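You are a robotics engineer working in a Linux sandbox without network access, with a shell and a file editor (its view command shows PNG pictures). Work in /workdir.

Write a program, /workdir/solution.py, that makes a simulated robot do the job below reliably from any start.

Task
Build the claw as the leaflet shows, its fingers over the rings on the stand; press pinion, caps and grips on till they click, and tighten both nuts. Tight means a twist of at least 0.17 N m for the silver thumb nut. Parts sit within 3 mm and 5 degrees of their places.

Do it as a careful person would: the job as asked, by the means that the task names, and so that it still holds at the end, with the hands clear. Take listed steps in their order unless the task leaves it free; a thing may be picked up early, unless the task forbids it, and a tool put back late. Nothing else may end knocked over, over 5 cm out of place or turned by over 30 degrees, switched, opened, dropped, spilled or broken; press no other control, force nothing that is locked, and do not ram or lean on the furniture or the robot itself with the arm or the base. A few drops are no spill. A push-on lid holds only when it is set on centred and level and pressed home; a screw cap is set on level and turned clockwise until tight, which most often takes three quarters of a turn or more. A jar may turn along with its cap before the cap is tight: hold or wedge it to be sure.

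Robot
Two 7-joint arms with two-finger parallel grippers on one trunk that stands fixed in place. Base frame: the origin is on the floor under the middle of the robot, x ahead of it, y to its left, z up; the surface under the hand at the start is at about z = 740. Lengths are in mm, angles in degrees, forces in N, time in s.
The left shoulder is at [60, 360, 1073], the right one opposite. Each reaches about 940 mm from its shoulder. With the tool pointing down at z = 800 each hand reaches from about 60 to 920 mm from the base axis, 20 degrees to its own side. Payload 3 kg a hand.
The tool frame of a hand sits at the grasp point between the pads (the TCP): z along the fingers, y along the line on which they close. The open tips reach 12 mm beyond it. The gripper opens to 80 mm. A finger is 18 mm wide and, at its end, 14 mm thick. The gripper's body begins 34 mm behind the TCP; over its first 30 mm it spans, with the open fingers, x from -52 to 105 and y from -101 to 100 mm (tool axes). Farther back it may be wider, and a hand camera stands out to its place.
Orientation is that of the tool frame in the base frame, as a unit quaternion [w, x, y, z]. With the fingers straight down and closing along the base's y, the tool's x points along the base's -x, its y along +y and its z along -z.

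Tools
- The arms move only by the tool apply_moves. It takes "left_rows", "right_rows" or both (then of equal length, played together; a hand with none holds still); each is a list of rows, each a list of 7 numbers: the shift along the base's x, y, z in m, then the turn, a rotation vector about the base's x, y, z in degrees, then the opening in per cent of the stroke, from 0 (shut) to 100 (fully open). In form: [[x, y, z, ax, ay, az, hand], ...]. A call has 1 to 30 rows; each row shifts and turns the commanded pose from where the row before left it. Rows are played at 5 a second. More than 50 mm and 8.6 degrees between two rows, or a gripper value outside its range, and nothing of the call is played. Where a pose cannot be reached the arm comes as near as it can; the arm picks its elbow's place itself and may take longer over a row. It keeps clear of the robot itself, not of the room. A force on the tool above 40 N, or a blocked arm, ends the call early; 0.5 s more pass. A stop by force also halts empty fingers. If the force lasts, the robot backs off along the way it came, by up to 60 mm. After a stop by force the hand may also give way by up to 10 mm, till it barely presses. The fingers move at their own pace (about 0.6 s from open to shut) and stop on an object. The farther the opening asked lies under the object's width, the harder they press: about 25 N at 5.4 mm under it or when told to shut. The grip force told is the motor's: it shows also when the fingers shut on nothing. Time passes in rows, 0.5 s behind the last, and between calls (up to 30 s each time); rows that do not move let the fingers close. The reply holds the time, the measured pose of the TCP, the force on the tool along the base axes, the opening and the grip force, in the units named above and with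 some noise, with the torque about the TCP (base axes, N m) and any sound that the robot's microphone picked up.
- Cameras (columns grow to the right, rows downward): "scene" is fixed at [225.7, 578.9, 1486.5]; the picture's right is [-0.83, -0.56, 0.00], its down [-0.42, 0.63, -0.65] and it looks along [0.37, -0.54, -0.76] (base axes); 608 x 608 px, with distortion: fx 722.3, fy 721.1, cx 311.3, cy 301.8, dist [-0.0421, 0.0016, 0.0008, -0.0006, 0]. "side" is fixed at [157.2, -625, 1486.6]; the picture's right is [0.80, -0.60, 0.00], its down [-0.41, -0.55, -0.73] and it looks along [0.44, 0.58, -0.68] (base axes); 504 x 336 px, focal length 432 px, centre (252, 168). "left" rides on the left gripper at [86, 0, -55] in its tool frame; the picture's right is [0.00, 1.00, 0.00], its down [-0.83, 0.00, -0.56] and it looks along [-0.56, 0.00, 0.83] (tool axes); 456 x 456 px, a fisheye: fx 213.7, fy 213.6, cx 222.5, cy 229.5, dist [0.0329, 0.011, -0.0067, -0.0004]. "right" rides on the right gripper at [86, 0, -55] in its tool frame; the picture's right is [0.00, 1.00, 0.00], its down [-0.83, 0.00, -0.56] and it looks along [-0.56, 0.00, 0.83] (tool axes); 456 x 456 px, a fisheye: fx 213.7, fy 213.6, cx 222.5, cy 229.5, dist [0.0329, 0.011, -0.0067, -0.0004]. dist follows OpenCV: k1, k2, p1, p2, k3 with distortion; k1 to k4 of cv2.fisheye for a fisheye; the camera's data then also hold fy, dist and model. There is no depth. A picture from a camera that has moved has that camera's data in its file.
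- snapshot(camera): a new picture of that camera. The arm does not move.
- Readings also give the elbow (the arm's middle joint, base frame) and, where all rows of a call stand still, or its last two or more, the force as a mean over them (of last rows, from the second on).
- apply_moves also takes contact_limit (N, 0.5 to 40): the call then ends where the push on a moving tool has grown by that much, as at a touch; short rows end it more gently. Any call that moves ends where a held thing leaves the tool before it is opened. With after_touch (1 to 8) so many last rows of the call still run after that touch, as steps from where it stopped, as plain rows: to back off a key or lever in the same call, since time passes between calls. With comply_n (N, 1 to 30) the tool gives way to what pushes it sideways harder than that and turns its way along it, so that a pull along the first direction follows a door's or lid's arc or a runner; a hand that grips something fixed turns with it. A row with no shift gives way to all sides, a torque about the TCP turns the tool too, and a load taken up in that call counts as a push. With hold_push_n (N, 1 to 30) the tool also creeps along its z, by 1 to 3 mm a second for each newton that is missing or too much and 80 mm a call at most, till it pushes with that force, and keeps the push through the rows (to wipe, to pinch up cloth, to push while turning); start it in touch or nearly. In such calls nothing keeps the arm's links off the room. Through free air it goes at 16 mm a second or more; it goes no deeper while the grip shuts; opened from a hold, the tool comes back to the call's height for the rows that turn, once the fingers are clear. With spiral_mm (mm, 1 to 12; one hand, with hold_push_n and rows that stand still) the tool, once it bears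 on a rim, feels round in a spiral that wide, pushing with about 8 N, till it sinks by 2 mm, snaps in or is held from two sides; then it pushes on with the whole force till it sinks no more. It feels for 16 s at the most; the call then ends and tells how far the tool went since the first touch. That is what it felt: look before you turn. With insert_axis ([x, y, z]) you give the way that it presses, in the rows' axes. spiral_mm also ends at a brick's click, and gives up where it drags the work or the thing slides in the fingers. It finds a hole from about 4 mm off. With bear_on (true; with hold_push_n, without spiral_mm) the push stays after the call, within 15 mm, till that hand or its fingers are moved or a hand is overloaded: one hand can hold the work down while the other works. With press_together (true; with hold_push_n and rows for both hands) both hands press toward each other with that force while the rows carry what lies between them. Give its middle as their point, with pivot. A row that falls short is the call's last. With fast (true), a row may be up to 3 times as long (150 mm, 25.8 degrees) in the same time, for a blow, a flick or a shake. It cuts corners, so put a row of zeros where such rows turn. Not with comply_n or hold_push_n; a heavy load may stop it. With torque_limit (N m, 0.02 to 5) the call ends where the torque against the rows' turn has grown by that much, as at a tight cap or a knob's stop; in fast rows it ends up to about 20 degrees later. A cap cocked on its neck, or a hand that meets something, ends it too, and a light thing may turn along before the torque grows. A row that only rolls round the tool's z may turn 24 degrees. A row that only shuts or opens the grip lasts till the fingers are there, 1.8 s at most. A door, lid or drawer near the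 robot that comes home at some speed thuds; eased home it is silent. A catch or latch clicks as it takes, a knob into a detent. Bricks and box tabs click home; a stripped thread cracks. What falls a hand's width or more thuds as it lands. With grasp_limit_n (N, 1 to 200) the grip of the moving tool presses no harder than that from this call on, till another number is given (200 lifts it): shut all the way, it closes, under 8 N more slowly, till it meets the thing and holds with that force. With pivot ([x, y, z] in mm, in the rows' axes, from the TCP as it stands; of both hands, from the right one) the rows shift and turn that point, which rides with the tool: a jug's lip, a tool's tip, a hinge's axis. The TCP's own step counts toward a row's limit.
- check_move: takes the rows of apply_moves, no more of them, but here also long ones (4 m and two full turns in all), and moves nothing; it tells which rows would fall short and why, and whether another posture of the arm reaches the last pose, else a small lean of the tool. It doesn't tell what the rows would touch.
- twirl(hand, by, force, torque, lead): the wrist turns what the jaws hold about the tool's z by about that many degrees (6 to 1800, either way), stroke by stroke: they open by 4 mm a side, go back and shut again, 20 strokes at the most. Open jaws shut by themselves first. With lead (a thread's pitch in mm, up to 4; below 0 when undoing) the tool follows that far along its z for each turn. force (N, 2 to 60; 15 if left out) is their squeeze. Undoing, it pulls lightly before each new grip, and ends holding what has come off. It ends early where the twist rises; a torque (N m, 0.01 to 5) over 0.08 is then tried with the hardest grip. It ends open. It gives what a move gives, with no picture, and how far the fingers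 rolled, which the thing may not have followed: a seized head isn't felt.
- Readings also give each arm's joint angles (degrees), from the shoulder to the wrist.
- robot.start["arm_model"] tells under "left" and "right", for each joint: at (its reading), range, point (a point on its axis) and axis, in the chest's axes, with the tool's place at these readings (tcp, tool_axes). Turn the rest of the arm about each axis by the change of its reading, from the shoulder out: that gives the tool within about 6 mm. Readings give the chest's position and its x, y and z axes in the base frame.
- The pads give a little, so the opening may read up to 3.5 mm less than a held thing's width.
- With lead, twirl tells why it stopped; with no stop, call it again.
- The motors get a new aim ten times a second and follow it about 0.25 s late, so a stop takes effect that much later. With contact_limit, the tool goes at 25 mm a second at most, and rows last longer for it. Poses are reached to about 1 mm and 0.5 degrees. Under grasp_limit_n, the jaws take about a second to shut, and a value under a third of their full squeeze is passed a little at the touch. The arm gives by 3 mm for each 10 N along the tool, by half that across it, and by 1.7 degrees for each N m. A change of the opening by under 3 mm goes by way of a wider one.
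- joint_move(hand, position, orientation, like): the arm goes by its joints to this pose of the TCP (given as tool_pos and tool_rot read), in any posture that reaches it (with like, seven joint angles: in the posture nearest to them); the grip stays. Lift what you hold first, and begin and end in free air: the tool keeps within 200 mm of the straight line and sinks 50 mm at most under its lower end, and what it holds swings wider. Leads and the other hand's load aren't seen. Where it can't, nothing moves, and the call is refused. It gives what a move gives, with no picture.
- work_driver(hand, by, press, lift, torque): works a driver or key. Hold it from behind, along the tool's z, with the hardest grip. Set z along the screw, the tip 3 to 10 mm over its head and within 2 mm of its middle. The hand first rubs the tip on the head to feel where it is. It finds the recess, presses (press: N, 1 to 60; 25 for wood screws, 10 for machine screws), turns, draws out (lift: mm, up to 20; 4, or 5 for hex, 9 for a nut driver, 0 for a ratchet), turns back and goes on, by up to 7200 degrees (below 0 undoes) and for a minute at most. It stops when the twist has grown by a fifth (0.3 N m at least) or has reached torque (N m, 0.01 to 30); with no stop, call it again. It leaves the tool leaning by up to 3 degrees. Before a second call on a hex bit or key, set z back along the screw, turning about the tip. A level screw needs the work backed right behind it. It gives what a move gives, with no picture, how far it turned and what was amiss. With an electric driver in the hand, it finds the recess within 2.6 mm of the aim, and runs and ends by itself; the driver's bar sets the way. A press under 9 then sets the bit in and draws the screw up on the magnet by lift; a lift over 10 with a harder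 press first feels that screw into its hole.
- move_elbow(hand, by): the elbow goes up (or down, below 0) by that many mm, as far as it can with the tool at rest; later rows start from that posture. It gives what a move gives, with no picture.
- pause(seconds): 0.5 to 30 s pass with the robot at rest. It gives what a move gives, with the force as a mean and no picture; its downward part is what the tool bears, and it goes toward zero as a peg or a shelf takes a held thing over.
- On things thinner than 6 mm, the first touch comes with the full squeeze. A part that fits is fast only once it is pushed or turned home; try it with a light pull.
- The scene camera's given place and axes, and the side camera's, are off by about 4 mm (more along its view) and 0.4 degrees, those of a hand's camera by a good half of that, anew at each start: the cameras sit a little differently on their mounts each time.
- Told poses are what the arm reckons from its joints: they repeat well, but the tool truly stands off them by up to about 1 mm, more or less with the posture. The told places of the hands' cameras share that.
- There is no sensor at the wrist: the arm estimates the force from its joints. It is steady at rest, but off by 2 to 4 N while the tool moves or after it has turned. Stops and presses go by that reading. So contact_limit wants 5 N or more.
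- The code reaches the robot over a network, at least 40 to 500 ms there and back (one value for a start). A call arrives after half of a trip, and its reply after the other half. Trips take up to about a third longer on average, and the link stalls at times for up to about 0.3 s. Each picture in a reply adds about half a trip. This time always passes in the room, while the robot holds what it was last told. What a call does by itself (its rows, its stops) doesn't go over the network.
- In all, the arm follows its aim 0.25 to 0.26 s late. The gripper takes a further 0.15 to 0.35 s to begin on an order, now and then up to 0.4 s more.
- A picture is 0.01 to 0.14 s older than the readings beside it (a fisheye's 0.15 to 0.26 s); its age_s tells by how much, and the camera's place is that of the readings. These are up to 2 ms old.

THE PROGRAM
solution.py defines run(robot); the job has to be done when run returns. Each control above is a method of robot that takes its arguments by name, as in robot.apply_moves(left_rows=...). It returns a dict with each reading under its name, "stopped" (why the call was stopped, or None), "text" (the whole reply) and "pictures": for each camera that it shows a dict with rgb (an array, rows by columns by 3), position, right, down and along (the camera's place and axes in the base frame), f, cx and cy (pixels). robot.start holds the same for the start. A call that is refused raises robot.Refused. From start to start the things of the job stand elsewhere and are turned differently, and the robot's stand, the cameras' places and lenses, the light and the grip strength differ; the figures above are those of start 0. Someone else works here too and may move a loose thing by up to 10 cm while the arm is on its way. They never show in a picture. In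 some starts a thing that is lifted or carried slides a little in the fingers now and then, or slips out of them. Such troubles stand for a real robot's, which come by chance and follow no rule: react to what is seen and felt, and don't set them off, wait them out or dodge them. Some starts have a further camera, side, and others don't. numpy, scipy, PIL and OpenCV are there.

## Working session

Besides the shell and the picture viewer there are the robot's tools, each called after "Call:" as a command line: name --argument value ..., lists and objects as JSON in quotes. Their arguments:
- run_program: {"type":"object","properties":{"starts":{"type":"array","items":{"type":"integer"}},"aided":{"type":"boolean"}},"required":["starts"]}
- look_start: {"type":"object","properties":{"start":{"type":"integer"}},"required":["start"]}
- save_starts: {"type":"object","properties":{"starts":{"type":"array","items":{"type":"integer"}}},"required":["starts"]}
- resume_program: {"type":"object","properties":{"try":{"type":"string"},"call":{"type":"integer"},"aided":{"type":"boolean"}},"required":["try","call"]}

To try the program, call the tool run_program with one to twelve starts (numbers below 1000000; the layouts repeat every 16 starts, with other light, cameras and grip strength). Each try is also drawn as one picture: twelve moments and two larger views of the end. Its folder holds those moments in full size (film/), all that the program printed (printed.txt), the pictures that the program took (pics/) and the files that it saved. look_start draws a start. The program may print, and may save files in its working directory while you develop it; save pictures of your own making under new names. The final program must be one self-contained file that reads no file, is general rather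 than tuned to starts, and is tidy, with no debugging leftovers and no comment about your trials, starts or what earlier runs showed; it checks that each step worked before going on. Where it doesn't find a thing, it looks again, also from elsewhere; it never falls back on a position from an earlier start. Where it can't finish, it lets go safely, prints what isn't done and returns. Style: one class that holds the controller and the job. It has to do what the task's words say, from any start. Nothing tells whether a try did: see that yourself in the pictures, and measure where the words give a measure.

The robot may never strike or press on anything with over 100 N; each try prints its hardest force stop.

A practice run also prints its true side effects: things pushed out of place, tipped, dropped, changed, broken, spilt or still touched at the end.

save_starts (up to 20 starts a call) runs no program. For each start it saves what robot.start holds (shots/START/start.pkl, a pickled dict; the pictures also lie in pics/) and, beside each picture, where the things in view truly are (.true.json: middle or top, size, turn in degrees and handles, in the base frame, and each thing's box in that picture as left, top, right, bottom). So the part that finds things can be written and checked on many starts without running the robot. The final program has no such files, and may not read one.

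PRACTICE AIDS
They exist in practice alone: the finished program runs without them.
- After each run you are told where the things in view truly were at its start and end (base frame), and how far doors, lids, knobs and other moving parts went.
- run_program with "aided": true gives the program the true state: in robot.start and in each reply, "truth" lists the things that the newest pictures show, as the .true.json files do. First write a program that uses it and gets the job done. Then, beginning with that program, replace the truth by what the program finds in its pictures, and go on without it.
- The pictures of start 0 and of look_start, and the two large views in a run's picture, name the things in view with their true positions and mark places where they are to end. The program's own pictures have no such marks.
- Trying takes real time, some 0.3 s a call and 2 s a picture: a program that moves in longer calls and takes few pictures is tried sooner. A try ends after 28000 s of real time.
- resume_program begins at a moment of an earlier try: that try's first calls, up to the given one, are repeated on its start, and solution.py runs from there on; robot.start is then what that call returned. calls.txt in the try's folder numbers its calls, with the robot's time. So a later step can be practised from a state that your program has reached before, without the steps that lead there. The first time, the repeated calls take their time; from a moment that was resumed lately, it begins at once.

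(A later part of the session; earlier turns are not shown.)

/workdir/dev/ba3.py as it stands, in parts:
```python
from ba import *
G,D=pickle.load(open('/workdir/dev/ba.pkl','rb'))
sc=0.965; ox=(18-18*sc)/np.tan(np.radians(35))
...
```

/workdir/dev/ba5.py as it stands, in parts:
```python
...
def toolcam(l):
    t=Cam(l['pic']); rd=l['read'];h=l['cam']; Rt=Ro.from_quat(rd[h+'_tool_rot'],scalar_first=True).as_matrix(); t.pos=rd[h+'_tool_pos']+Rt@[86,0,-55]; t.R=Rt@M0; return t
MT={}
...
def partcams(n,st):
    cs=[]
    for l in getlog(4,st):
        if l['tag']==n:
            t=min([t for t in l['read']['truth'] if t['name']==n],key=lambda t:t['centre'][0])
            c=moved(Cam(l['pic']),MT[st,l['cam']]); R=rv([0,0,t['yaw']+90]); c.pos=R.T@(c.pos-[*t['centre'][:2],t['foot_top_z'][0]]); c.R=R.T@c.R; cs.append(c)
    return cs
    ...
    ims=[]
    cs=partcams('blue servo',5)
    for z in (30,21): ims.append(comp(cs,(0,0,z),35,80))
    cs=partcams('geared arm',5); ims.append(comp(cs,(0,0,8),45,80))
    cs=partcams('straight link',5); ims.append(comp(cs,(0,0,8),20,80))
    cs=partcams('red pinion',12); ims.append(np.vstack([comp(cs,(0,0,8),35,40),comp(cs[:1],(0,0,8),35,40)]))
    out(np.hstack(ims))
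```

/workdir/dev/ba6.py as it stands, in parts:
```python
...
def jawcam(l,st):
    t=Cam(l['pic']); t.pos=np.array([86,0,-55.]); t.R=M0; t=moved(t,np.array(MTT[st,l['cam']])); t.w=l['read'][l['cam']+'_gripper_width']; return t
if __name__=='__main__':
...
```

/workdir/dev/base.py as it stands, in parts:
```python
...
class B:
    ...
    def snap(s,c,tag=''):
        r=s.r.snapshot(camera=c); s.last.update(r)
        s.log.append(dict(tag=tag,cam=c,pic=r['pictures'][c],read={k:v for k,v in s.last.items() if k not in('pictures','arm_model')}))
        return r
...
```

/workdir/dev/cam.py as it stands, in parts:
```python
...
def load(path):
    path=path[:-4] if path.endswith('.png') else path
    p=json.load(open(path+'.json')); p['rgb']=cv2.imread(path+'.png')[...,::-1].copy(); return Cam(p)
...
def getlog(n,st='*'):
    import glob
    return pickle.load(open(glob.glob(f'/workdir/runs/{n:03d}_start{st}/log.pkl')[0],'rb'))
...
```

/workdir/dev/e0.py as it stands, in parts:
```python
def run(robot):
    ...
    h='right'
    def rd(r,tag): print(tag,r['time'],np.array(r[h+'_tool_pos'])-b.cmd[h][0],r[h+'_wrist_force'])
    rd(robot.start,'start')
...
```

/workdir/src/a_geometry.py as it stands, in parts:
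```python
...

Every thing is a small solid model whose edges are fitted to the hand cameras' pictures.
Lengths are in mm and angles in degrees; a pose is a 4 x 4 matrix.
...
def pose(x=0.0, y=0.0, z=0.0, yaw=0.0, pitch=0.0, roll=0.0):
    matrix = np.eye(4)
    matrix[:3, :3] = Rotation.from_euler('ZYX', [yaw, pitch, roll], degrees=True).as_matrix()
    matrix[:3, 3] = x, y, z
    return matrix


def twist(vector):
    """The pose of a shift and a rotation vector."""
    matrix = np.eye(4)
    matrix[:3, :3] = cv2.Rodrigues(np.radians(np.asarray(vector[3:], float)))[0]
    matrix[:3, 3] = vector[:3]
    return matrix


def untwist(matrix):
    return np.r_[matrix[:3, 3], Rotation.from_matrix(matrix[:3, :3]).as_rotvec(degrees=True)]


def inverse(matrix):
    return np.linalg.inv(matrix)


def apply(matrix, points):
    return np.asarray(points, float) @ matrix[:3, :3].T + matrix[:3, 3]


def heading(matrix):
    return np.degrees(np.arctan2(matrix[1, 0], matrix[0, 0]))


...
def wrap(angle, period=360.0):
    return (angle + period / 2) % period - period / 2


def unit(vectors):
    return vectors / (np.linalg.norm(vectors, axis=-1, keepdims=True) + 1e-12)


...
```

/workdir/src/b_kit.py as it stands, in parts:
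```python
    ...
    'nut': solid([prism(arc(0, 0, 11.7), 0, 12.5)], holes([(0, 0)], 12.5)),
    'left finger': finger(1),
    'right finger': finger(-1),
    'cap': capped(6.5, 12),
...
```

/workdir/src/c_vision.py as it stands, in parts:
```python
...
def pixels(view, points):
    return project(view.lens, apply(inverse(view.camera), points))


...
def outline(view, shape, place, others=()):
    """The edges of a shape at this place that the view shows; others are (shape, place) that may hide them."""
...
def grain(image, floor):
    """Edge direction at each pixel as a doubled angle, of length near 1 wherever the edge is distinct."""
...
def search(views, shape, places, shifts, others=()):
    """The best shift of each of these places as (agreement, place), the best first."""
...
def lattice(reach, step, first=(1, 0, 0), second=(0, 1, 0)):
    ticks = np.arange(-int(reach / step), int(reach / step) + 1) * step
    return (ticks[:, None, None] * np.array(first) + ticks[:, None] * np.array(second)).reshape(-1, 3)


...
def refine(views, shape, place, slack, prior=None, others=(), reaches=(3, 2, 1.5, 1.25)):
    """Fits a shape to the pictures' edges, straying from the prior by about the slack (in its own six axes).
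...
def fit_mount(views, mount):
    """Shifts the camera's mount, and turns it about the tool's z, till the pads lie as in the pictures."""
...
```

```bash
cd /workdir
cat > src/e_robot.py <<'E'
# ---------------------------------------------------------------- the arms

HANDS = {'left': 1, 'right': -1}
DOWN = pose(pitch=180)
MOUNT = pose(85.6, 0, -54.7, pitch=-34.25) @ pose(yaw=90)


def pointing(x, y, z, yaw=0.0, tilt=0.0):
    """A tool pose: fingers down, the camera toward the robot at yaw 0, and lowered by the tilt."""
    return pose(x, y, z, yaw, -tilt) @ DOWN


def raised(tool, by):
    return pose(z=by) @ tool


def shoulder(hand):
    return np.array([60, 360 * HANDS[hand], 1073])


def coordinates(hand, tool):
    """A tool pose as position, lean (a level rotation vector) and yaw, the yaw unwound as the wrist's joint has it."""
    axis = tool[:3, 2]
    swing = np.r_[unit(np.array([axis[1], -axis[0]])) * np.degrees(np.arccos(np.clip(-axis[2], -1, 1))), 0]
    middle = bearing(hand, tool) - 45 * HANDS[hand]
    yaw = heading(twist(np.r_[0, 0, 0, -swing]) @ tool @ DOWN)
    return np.r_[tool[:3, 3], swing[:2], middle + wrap(yaw - middle)]


def from_coordinates(values):
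    return twist(np.r_[values[:5], 0]) @ pose(yaw=values[5]) @ DOWN


def bearing(hand, tool):
    x, y, _ = apply(tool, (0, 0, -207)) - shoulder(hand)
    return np.degrees(np.arctan2(y, x))


def spare_reach(hand, tool):
    """How much farther the arm could stretch, and how much farther its wrist could roll, at this pose."""
    x, y, z = apply(inverse(tool), shoulder(hand)) + (0, 0, 207)
    roll = coordinates(hand, tool)[5] - bearing(hand, tool) + 45 * HANDS[hand]
    return 719 - np.hypot(np.hypot(x, y) - 88, z), 164 - abs(roll)


class ClawBuilder:
    """Drives the two arms and builds the claw with them."""

    def __init__(self, robot):
        self.robot = robot
        self.readings = dict(robot.start)
        self.mount = dict.fromkeys(HANDS, MOUNT)
        self.opening = {hand: self.width(hand) for hand in HANDS}

    # ------------------------------------------------------------ readings and moves

    def call(self, control, **arguments):
        reply = getattr(self.robot, control)(**arguments)
        self.readings.update(reply)
        return reply

    def tool(self, hand):
        matrix = pose(*self.readings[hand + '_tool_pos'])
        matrix[:3, :3] = Rotation.from_quat(np.roll(self.readings[hand + '_tool_rot'], -1)).as_matrix()
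        return matrix

    def width(self, hand):
        return self.readings[hand + '_gripper_width']

    def force(self, hand):
        return np.array(self.readings[hand + '_wrist_force'])

    def row(self, hand, shift=(0, 0, 0), turn=(0, 0, 0)):
        return np.r_[np.divide(shift, 1000), turn, np.clip(self.opening[hand] / 0.8, 0, 100)].tolist()

    def rows(self, hand, goals, step=45.0, least=1):
        """Rows that lead the tool through these poses."""
        rows, here = [], self.tool(hand)
        for goal in goals:
            start, end = coordinates(hand, here), coordinates(hand, goal)
            count = int(max(np.linalg.norm((end - start)[:3]) / step, np.linalg.norm((end - start)[3:]) / 8.2)) + 1
            for values in np.linspace(start, end, max(count, least) + 1)[1:]:
                there = from_coordinates(values)
                rows.append(self.row(hand, (there - here)[:3, 3], untwist(there @ inverse(here))[3:]))
                here = there
        return rows

    def play(self, hand, rows, **options):
        for first in range(0, len(rows), 30):
            reply = self.call('apply_moves', **{hand + '_rows': rows[first:first + 30]}, **options)
            if reply['stopped']:
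                break
        return reply

    def move(self, hand, *goals, step=45.0, rest=3, **options):
        return self.play(hand, self.rows(hand, goals, step) + [self.row(hand)] * rest, **options)

    def settle(self, hand, goal, within=0.35):
        """Nudges the tool, which its joints' friction holds a little off, till it stands at the goal."""
        for _ in range(5):
            miss = (goal - self.tool(hand))[:3, 3]
            if np.linalg.norm(miss * (1, 1, 0.4)) < within:
                break
            self.move(hand, goal, rest=2)

    def jaws(self, hand, opening, rest=2, **options):
        self.opening[hand] = opening
        return self.play(hand, [self.row(hand)] * (1 + rest), **options)

    def look(self, hand):
        lens = self.robot.snapshot(camera=hand)['pictures'][hand]
        rgb, tool = lens['rgb'].astype(np.float32), self.tool(hand)
        return SimpleNamespace(rgb=rgb, grain=grain(rgb, 0.02), lens=lens, hand=hand, tool=tool,
                               camera=tool @ self.mount[hand], width=self.width(hand))

E
cat > dev/wrap.py <<'E'


# ======== development only
import pickle as _pickle, time as _time
np.set_printoptions(suppress=True, linewidth=220, precision=2)
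_LOG = open('log.txt', 'w')
_PKL = open('calls.pkl', 'wb')
_N = [0, 0.0]
def note(*a):
    print(f'[{_N[0]} {_N[1]:.0f}s]', *[round(float(x), 2) if isinstance(x, (float, np.floating)) else x for x in a], file=_LOG, flush=True)
def keep(tag, thing):
    _pickle.dump(dict(n=_N[0], name='keep', tag=tag, thing=thing), _PKL); _PKL.flush()
class _Spy:
    def __init__(s, r):
        s._r = r; s.start = r.start; s.Refused = r.Refused
        _pickle.dump(dict(n=0, name='start', args={}, reply=dict(r.start)), _PKL)
    def __getattr__(s, name):
        def f(**kw):
            _N[0] += 1
            try: r = getattr(s._r, name)(**kw)
            except s._r.Refused as e: note('REFUSED', name, str(e)[:300]); raise
            _N[1] = r.get('time', _N[1])
            _pickle.dump(dict(n=_N[0], name=name, args=kw, reply=dict(r)), _PKL); _PKL.flush()
            if r.get('stopped') and 'as much as was asked' not in r['stopped']: note('STOPPED', r['stopped'][:300])
            return r
        return f
_run = run
def run(robot):
    t = _time.process_time()
    try: _run(_Spy(robot))
    finally: note('cpu', _time.process_time() - t)
E
cat > dev/lib.py <<'E'
import glob,pickle,json,sys,time,os
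sys.path.insert(0,'/workdir/dev')
open('/workdir/dev/_all.py','w').write(''.join(open(_f).read() for _f in sorted(glob.glob('/workdir/src/*.py'))))
exec(compile(open('/workdir/dev/_all.py').read(),'/workdir/dev/_all.py','exec'))
from cam import grid,out,getlog
np.set_printoptions(suppress=True,linewidth=220,precision=2)
NOM=MOUNT
def note(*a): print(*[round(float(x), 2) if isinstance(x, (float, np.floating)) else x for x in a])
def keep(*a): pass
def toolof(rd,h):
    T=np.eye(4); T[:3,:3]=Rotation.from_quat(rd[h+'_tool_rot'],scalar_first=True).as_matrix(); T[:3,3]=rd[h+'_tool_pos']; return T
def mkview(l,mount=NOM):
    h=l['cam']; rd=l['read']; T=toolof(rd,h)
    rgb=l['pic']['rgb'].astype(np.float32)
    return SimpleNamespace(rgb=rgb,lens=l['pic'],tool=T,camera=T@mount,width=rd[h+'_gripper_width'],hand=h,grain=grain(rgb,0.02),tag=l['tag'])
def calls(n,st='*'):
    f=open(glob.glob(f'/workdir/runs/{n:03d}_start{st}/calls.pkl')[0],'rb'); R=[]
    while True:
        try: R.append(pickle.load(f))
        except Exception: return R
def shots(C):
    rd={}; R={}
    for c in C:
        if c['name']=='keep': continue
        if c['name']=='snapshot':
            h=c['args']['camera']; R[c['n']]=dict(cam=h,read=dict(rd),pic=c['reply']['pictures'][h],tag=c['n'],truth=c['reply'].get('truth'))
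        else: rd.update(c['reply'])
    return R
def show(view,items,size=300,pad=8,text='',others=(),gain=1.0,draw=True):
    """items: list of (shape,place); crop round the first"""
    S=[outline(view,s,p,others) for s,p in items]
    at=pixels(view,apply(items[0][1],items[0][0].points)); at=np.clip(at,0,456); lo,hi=at.min(0),at.max(0); c=(lo+hi)/2; w=max(hi-lo)+2*pad; k=size/w
    M=np.array([[-k,0,size/2+k*c[0]],[0,-k,size/2+k*c[1]]]); im=np.clip(cv2.warpAffine(view.rgb,M,(size,size),flags=cv2.INTER_CUBIC)*gain,0,255).astype(np.uint8)
    if draw:
      for s in S:
        for p in s.at@M[:,:2].T+M[:,2]: cv2.circle(im,tuple(np.round(p*16).astype(int)),12,(0,255,0),-1,cv2.LINE_AA,4)
    cv2.putText(im,text,(2,12),0,0.42,(255,0,255)); return im
TK={'blue servo':'servo','geared arm':'arm','straight link':'link','left claw finger':'left finger','right claw finger':'right finger','short brass spacer':'spacer','claw cover':'cover','red pinion':'pinion','push-on cap':'cap','rubber grip':'grip','silver thumb nut':'nut','claw body':'stand'}
TC={'servo':(-5.5,0),'arm':(18.3,0),'link':(25,0),'left finger':(49.5,-13.45),'right finger':(49.5,13.45),'stand':(45,0)}
def truepose(t):
    k=TK[t['name']]; c=TC.get(k,(0,0)); return k,pose(*t['centre'][:2],t['foot_top_z'][0]+(47 if k=='stand' else 0),t['yaw']+90)@pose(-c[0],-c[1])
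def truth(st): return [truepose(t) for t in json.load(open(f'/workdir/shots/{st%16}/pics/000_scene.true.json'))['things']]
E
cd dev && cat > q.py <<'E'
from lib import *
print(MOUNT)
for T in (pointing(700,0,800,30,20),pointing(700,0,800,170,-30)):
  for h in HANDS: print(coordinates(h,T),np.abs(from_coordinates(coordinates(h,T))-T).max(),spare_reach(h,T))
print(pointing(700,0,800,0,20))
L=getlog(6,1)
for l in L: print([ (t['name'][:6],t['centre']) for t in l['read'].get('truth',[])][-6:])
for f in glob.glob('../shots/1/pics/*.true.json'): print(f,[ (t['name'][:6],t['centre']) for t in json.load(open(f))['things'] if t['name'][:3] in('pus','rub','sil')])
E
python q.py
```

```text
[[  0.    -0.83  -0.56  85.6 ]
 [  1.     0.     0.     0.  ]
 [  0.    -0.56   0.83 -54.7 ]
 [  0.     0.     0.     1.  ]]
[700.     0.   800.    10.   -17.32  30.  ] 9.584000260076664e-13 (np.float64(98.5195404511827), np.float64(54.656401479936164))
[700.     0.   800.    10.   -17.32  30.  ] 9.584000260076664e-13 (np.float64(128.12283783535077), np.float64(119.71077442368062))
[ 700.      0.    800.     -5.21  -29.54 -190.  ] 9.071632334212154e-13 (np.float64(143.76187138265175), np.float64(51.44220847818838))
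[700.     0.   800.    -5.21 -29.54 170.  ] 9.071632334212154e-13 (np.float64(130.92091832625795), np.float64(74.08638185496216))
[[ -0.94   0.     0.34 700.  ]
 [  0.     1.     0.     0.  ]
 [ -0.34   0.    -0.94 800.  ]
 [  0.     0.     0.     1.  ]]
[('claw c', [722.0, -284.0, 754.0]), ('red pi', [509.0, -85.0, 748.0]), ('push-o', [527.0, -33.0, 746.0]), ('push-o', [486.0, -227.0, 746.0]), ('rubber', [629.0, -260.0, 753.0]), ('silver', [769.0, -223.0, 750.0])]
[('claw c', [722.0, -284.0, 754.0]), ('red pi', [509.0, -85.0, 748.0]), ('push-o', [527.0, -33.0, 746.0]), ('push-o', [486.0, -227.0, 746.0]), ('rubber', [629.0, -260.0, 753.0]), ('silver', [769.0, -223.0, 750.0])]
[('claw c', [722.0, -284.0, 754.0]), ('red pi', [509.0, -85.0, 748.0]), ('push-o', [527.0, -33.0, 746.0]), ('push-o', [486.0, -227.0, 746.0]), ('rubber', [629.0, -260.0, 753.0]), ('silver', [769.0, -223.0, 750.0])]
[('claw c', [722.0, -284.0, 754.0]), ('red pi', [509.0, -85.0, 748.0]), ('push-o', [527.0, -33.0, 746.0]), ('push-o', [486.0, -227.0, 746.0]), ('rubber', [629.0, -260.0, 753.0]), ('silver', [769.0, -223.0, 750.0])]
[('claw c', [722.0, -284.0, 754.0]), ('red pi', [509.0, -85.0, 748.0]), ('push-o', [527.0, -33.0, 746.0]), ('push-o', [486.0, -227.0, 746.0]), ('rubber', [629.0, -260.0, 753.0]), ('silver', [769.0, -223.0, 750.0])]
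[('claw c', [722.0, -284.0, 754.0]), ('red pi', [509.0, -85.0, 748.0]), ('push-o', [527.0, -33.0, 746.0]), ('push-o', [486.0, -227.0, 746.0]), ('rubber', [629.0, -260.0, 753.0]), ('silver', [769.0, -223.0, 750.0])]
[('claw c', [722.0, -284.0, 754.0]), ('red pi', [509.0, -85.0, 748.0]), ('push-o', [527.0, -33.0, 746.0]), ('push-o', [486.0, -227.0, 746.0]), ('rubber', [629.0, -260.0, 753.0]), ('silver', [769.0, -223.0, 750.0])]
[('claw c', [722.0, -284.0, 754.0]), ('red pi', [509.0, -85.0, 748.0]), ('push-o', [527.0, -33.0, 746.0]), ('push-o', [486.0, -227.0, 746.0]), ('rubber', [629.0, -260.0, 753.0]), ('silver', [769.0, -223.0, 750.0])]
[('claw c', [722.0, -284.0, 754.0]), ('red pi', [509.0, -85.0, 748.0]), ('push-o', [527.0, -33.0, 746.0]), ('push-o', [486.0, -227.0, 746.0]), ('rubber', [629.0, -260.0, 753.0]), ('silver', [769.0, -223.0, 750.0])]
[('claw c', [722.0, -284.0, 754.0]), ('red pi', [509.0, -85.0, 748.0]), ('push-o', [527.0, -33.0, 746.0]), ('push-o', [486.0, -227.0, 746.0]), ('rubber', [629.0, -260.0, 753.0]), ('silver', [769.0, -223.0, 750.0])]
[('claw c', [722.0, -284.0, 754.0]), ('red pi', [509.0, -85.0, 748.0]), ('push-o', [527.0, -33.0, 746.0]), ('push-o', [486.0, -227.0, 746.0]), ('rubber', [629.0, -260.0, 753.0]), ('silver', [769.0, -223.0, 750.0])]
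[('claw c', [722.0, -284.0, 754.0]), ('red pi', [509.0, -85.0, 748.0]), ('push-o', [527.0, -33.0, 746.0]), ('push-o', [486.0, -227.0, 746.0]), ('rubber', [629.0, -260.0, 753.0]), ('silver', [769.0, -223.0, 750.0])]
../shots/1/pics/000_side.true.json [('push-o', [527.0, -33.0, 746.0]), ('push-o', [486.0, -227.0, 746.0]), ('rubber', [629.0, -260.0, 753.0]), ('silver', [769.0, -223.0, 750.0])]
../shots/1/pics/000_scene.true.json [('push-o', [527.0, -33.0, 746.0]), ('push-o', [486.0, -227.0, 746.0]), ('rubber', [629.0, -260.0, 753.0]), ('silver', [769.0, -223.0, 750.0])]
../shots/1/pics/000_right.true.json [('push-o', [527.0, -33.0, 746.0]), ('push-o', [486.0, -227.0, 746.0]), ('rubber', [629.0, -260.0, 753.0]), ('silver', [769.0, -223.0, 750.0])]
../shots/1/pics/000_left.true.json [('push-o', [527.0, -33.0, 746.0]), ('push-o', [486.0, -227.0, 746.0]), ('rubber', [629.0, -260.0, 753.0]), ('silver', [769.0, -223.0, 750.0])]
```

```bash
cd /workdir/dev && cat > aid.py <<'E'

TK={'blue servo':'servo','geared arm':'arm','straight link':'link','left claw finger':'left finger','right claw finger':'right finger','short brass spacer':'spacer','claw cover':'cover','red pinion':'pinion','push-on cap':'cap','rubber grip':'grip','silver thumb nut':'nut','claw body':'stand'}
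TC={'servo':(-5.5,0),'arm':(18.3,0),'link':(25,0),'left finger':(49.5,-13.45),'right finger':(49.5,13.45),'stand':(45,0)}
def truepose(t):
    k=TK[t['name']]; c=TC.get(k,(0,0)); return k,pose(*t['centre'][:2],t['foot_top_z'][0]+(47 if k=='stand' else 0),t['yaw']+90)@pose(-c[0],-c[1])
E
cat > e1.py <<'E'
STEPS=[('servo',pose(-34.6,-32.4,-31)),('arm',pose(0,18.2,0,35)),('arm',pose(0,-18.2,0,-35)),('pinion',pose(-24.6,-32.4,0,12)),
 ('link',pose(38,11,0,35)),('link',pose(38,-11,0,-35)),('spacer',pose(56,0,0)),('spacer',pose(-36,0,0)),('cover',pose(10,0,10)),('nut',pose(-36,0,15)),
 ('left finger',pose(40.96,46.88,8)),('right finger',pose(40.96,-46.88,8)),('cap',pose(40.96,-46.88,16)),('cap',pose(78.96,-39.68,16)),('grip',pose(139.96,-19.98,16))]
#            width, spot, turns, entry height, release
GR={'servo':(20,pose(12.6,0,33),(0,180),17,3.2),'arm':(13,pose(30,0,13.3),(0,180),10,5),'link':(13,pose(38,0,13.3),(0,180),10,5),'pinion':(14,pose(0,0,21),range(0,360,12),7,5),
 'spacer':(12,pose(0,0,17),range(0,360,15),22,5),'cover':(46,pose(0,0,11),(0,180),12,6),'nut':(24,pose(0,0,15),range(0,360,15),7,6),
 'left finger':(14,pose(48,-9.1,13.3,-10.7),(0,180),16,5),'right finger':(14,pose(48,9.1,13.3,10.7),(0,180),16,5),'cap':(13,pose(0,0,14),range(0,360,15),8,5),'grip':(17,pose(0,0,17),range(0,360,15),15,5)}
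SYM={'pinion':range(0,360,36),'spacer':range(0,360,30),'nut':range(0,360,30),'cap':range(0,360,30),'grip':range(0,360,30),'cover':(0,180)}
def run(robot):
    b=ClawBuilder(robot)
    T=[truepose(t) for t in robot.start['truth']]; S=T[0][1]; parts=T[1:]
    ST=SHAPES['stand']
    def park(h): b.move(h,pointing(500,400*HANDS[h],1040),rest=0)
    park('left');park('right')
    for h,sg in HANDS.items():
        V=[]
        for x,y,z,yaw in ((60,0,110,0),(90,20*sg,70,-30*sg),(50,0,60,-70*sg),(20,0,80,20*sg),(60,0,60,0)):
            b.move(h,S@pointing(x,y,z,yaw)); V.append(b.look(h))
        M=fit_mount(V,MOUNT); ups=[]
        for v in V:
            v.camera=v.tool@M
            P=search([v],ST,[S],lattice(4,0.5))[0][1]; P,q=refine([v],ST,P,np.array([3,3,3,1,1,3.]))
            ups.append(np.cross(v.tool[:3,:3].T@P[:3,2],v.tool[2,:3]))
        b.mount[h]=fit_mount(V,twist(np.r_[0,0,0,np.degrees(np.median(ups,0))])@M); note(h,untwist(inverse(MOUNT)@b.mount[h]))
        b.move(h,raised(b.tool(h),80),rest=0); park(h)
    keep('mount',b.mount)
    done=[]; last=None
    for k,target in STEPS:
        i=[p[0] for p in parts].index(k); P=parts.pop(i)[1]; w,spot,turns,entry,rel=GR[k]; sh=SHAPES[k]
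        best=[]
        for h in HANDS:
          for a in turns:
            for tilt in (0,10,20,-10,-20):
              G=spot@pointing(0,0,0,a,tilt); r1=spare_reach(h,P@G)
              if r1[0]<5 or r1[1]<10: continue
              for s in SYM.get(k,(0,)):
                r2=spare_reach(h,S@target@pose(yaw=s)@G)
                if r2[0]<5 or r2[1]<10: continue
                best.append((abs(tilt)-0.02*(r1[1]+r2[1])-0.02*min(r1[0],60)+0.03*abs(wrap(heading(target@pose(yaw=s)@G)+180))+(6 if a==180 and len(turns)==2 else 0),h,G,s,a,tilt))
        _,h,G,s,a,tilt=min(best,key=lambda c:c[0]); target=target@pose(yaw=s); note('=====',k,h,a,tilt,s)
        if last and last!=h: park(last)
        last=h
        b.opening[h]=min(w+30,80); tl=b.tool(h)
        hi=raised(P@G,890-(P@G)[2,3])
        b.move(h,raised(tl,max(890-tl[2,3],0)),hi,raised(P@G,70)); V=[b.look(h)]
        b.move(h,raised(P@G,30)); V.append(b.look(h))
        Q=search(V,sh,[P@pose(yaw=a) for a in (range(-18,18,4) if k=='pinion' else [0])],lattice(3,0.5))[0][1]
        rnd=k in('spacer','nut','cap','grip')
        Q,q=refine(V,sh,Q,np.array([3,3,0.3,0,0,0 if rnd else 3.])); note('seen',untwist(inverse(P)@Q),q); P=Q
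        b.opening[h]=w+10
        b.move(h,raised(P@G,5),step=10); b.settle(h,raised(P@G,5)); b.move(h,P@G,contact_limit=8); note('at grasp',untwist(inverse(P@G)@b.tool(h)),b.force(h))
        r=b.jaws(h,0); note('shut',b.width(h),r[h+'_gripper_force'],b.force(h))
        H=inverse(b.tool(h))@P; H0=inverse(G); H[1,3]=H0[1,3]
        b.move(h,raised(b.tool(h),30),step=15); v=b.look(h)
        sl=np.array([1.5,0.5,0.1,0.3,0.3,1.]) if not rnd and k!='pinion' else np.array([1.5,1.5,0.1,0.3,0.3,3*(k=='pinion')])
        Q,q=refine([v],sh,v.tool@H,sl); note('in hand',untwist(inverse(v.tool@H)@Q),q,'w',b.width(h)); keep('held',(k,Q))
        goal=S@target@G
        b.move(h,hi,raised(goal,890-goal[2,3]),raised(goal,entry+22)); v=b.look(h)
        Q,q=refine([v],sh,v.tool@H,sl); note('in hand',untwist(inverse(v.tool@H)@Q),q); keep('held',(k,Q))
        S1,q=refine([v],ST,S,np.array([2,2,1,0,0,1.]),others=[(sh,Q)]+[(SHAPES[kk],S@t) for kk,t in done]); note('stand',untwist(inverse(S)@S1),q); S=S1; keep('stand',S)
        H=inverse(v.tool)@Q; goal=S@target@inverse(H)
        b.move(h,raised(goal,entry+2),step=8); b.settle(h,raised(goal,entry+2)); v=b.look(h); f0=b.force(h)
        def rep(tag,r): note(tag,untwist(inverse(S@target)@b.tool(h)@H),'F',b.force(h)-f0,'w',b.width(h),bool(r['stopped']),{x:r[x] for x in r if x not in robot.start and 'joints allow' not in x and r[x]})
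        rep('over',dict(stopped=None))
        r=b.move(h,raised(goal,-3),step=2,contact_limit=6,rest=2); rep('touch',r); b.look(h)
        if k in('pinion','cap','grip'):
            for j in range(7):
                r=b.play(h,[b.row(h,(0,0,-1))]*2+[b.row(h)]*2,contact_limit=25); rep('press',r)
                if 'click' in r['text']: note(r['text']); break
                if (b.force(h)-f0)[2]>28: break
            b.look(h)
        if k=='nut':
            for j in range(3):
                r=b.call('twirl',hand=h,by=720,force=15,torque=0.25,lead=1.0); rep('twirl',r); note(r['text'][:600]); b.look(h)
        f=(b.force(h)-f0)[2]
        if f>2: rep('ease',b.play(h,[b.row(h,(0,0,(f-1)/3.2))]+[b.row(h)]*2))
        rep('open',b.jaws(h,w+rel))
        b.move(h,raised(b.tool(h),45),step=12); v=b.look(h)
        Q,q=refine([v],sh,S@target,np.array([2,2,1,0,0,0 if rnd else 3.]),others=[(SHAPES[kk],S@t) for kk,t in done]); note('placed',untwist(inverse(S@target)@Q),q); keep('placed',(k,Q))
        done.append((k,target))
    park(h)
E
cat > build.py <<'E'
import sys,glob
s=''.join(open(f).read() for f in sorted(glob.glob('/workdir/src/*.py')))
if sys.argv[1:]==['final']:
    import re
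    s=''.join(l for l in s.splitlines(True) if not re.match(r'\s*(note|keep)\(',l))
else:
    for f in sys.argv[1:]: s+='\n'+open(f'/workdir/dev/{f}.py').read()
    s+=open('/workdir/dev/wrap.py').read()
open('/workdir/solution.py','w').write(s.rstrip()+'\n'); compile(s,'solution.py','exec'); print(len(s.splitlines()),'lines')
E
python build.py aid e1
```

```text
652 lines
```

Call:
run_program --starts '[1]' --aided true

```text
start 1: the program ran to its end; ended at 756 s after 419 calls; force stops 1, the hardest at 46 N; side effects: none; picture: runs/008_start1/film.png
truly, at the start (base frame, mm): claw body middle [688.0, -3.0, 775.0], turned -86.0 degrees; blue servo middle [729.0, -366.0, 758.0], turned 168.0 degrees; geared arm middle [494.0, 200.0, 752.0], turned -145.0 degrees; straight link middle [496.0, 359.0, 752.0], turned -4.0 degrees; left claw finger middle [750.0, 298.0, 755.0], turned -73.0 degrees; short brass spacer middle [634.0, -348.0, 745.0], turned -138.0 degrees; geared arm middle [644.0, 213.0, 756.0], turned 60.0 degrees; straight link middle [506.0, 105.0, 752.0], turned 55.0 degrees; right claw finger middle [764.0, 185.0, 755.0], turned 138.0 degrees; short brass spacer middle [567.0, -164.0, 749.0], turned 80.0 degrees; claw cover middle [722.0, -284.0, 754.0], turned -90.0 degrees; red pinion middle [509.0, -85.0, 748.0], turned -35.0 degrees; push-on cap middle [527.0, -33.0, 746.0], turned -59.0 degrees; push-on cap middle [486.0, -227.0, 746.0], turned -31.0 degrees; rubber grip middle [629.0, -260.0, 753.0], turned -102.0 degrees; silver thumb nut middle [769.0, -223.0, 750.0], turned 47.0 degrees
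truly, at the end (base frame, mm): claw body middle [697.0, 11.0, 775.0], turned -90.0 degrees; blue servo middle [609.0, -21.0, 780.0], turned -90.0 degrees; geared arm middle [669.0, 37.0, 800.0], turned -64.0 degrees; straight link middle [711.0, 36.0, 800.0], turned -56.0 degrees; left claw finger middle [733.0, 40.0, 811.0], turned -77.0 degrees; geared arm middle [670.0, -14.0, 804.0], turned -118.0 degrees; straight link middle [711.0, -13.0, 800.0], turned -123.0 degrees; right claw finger middle [733.0, -42.0, 799.0], turned -55.0 degrees; claw cover middle [664.0, 11.0, 803.0], turned -90.0 degrees; red pinion middle [463.0, -110.0, 748.0], turned -34.0 degrees; push-on cap middle [527.0, -33.0, 746.0], turned -59.0 degrees; push-on cap middle [731.0, -36.0, 802.0], turned -83.0 degrees; rubber grip middle [786.0, -10.0, 805.0], turned -138.0 degrees; silver thumb nut middle [618.0, 11.0, 813.0], turned 79.0 degrees; push-on cap middle [475.0, -45.0, 746.0], turned 75.0 degrees; push-on cap middle [656.0, -457.0, 746.0], turned 4.0 degrees
```

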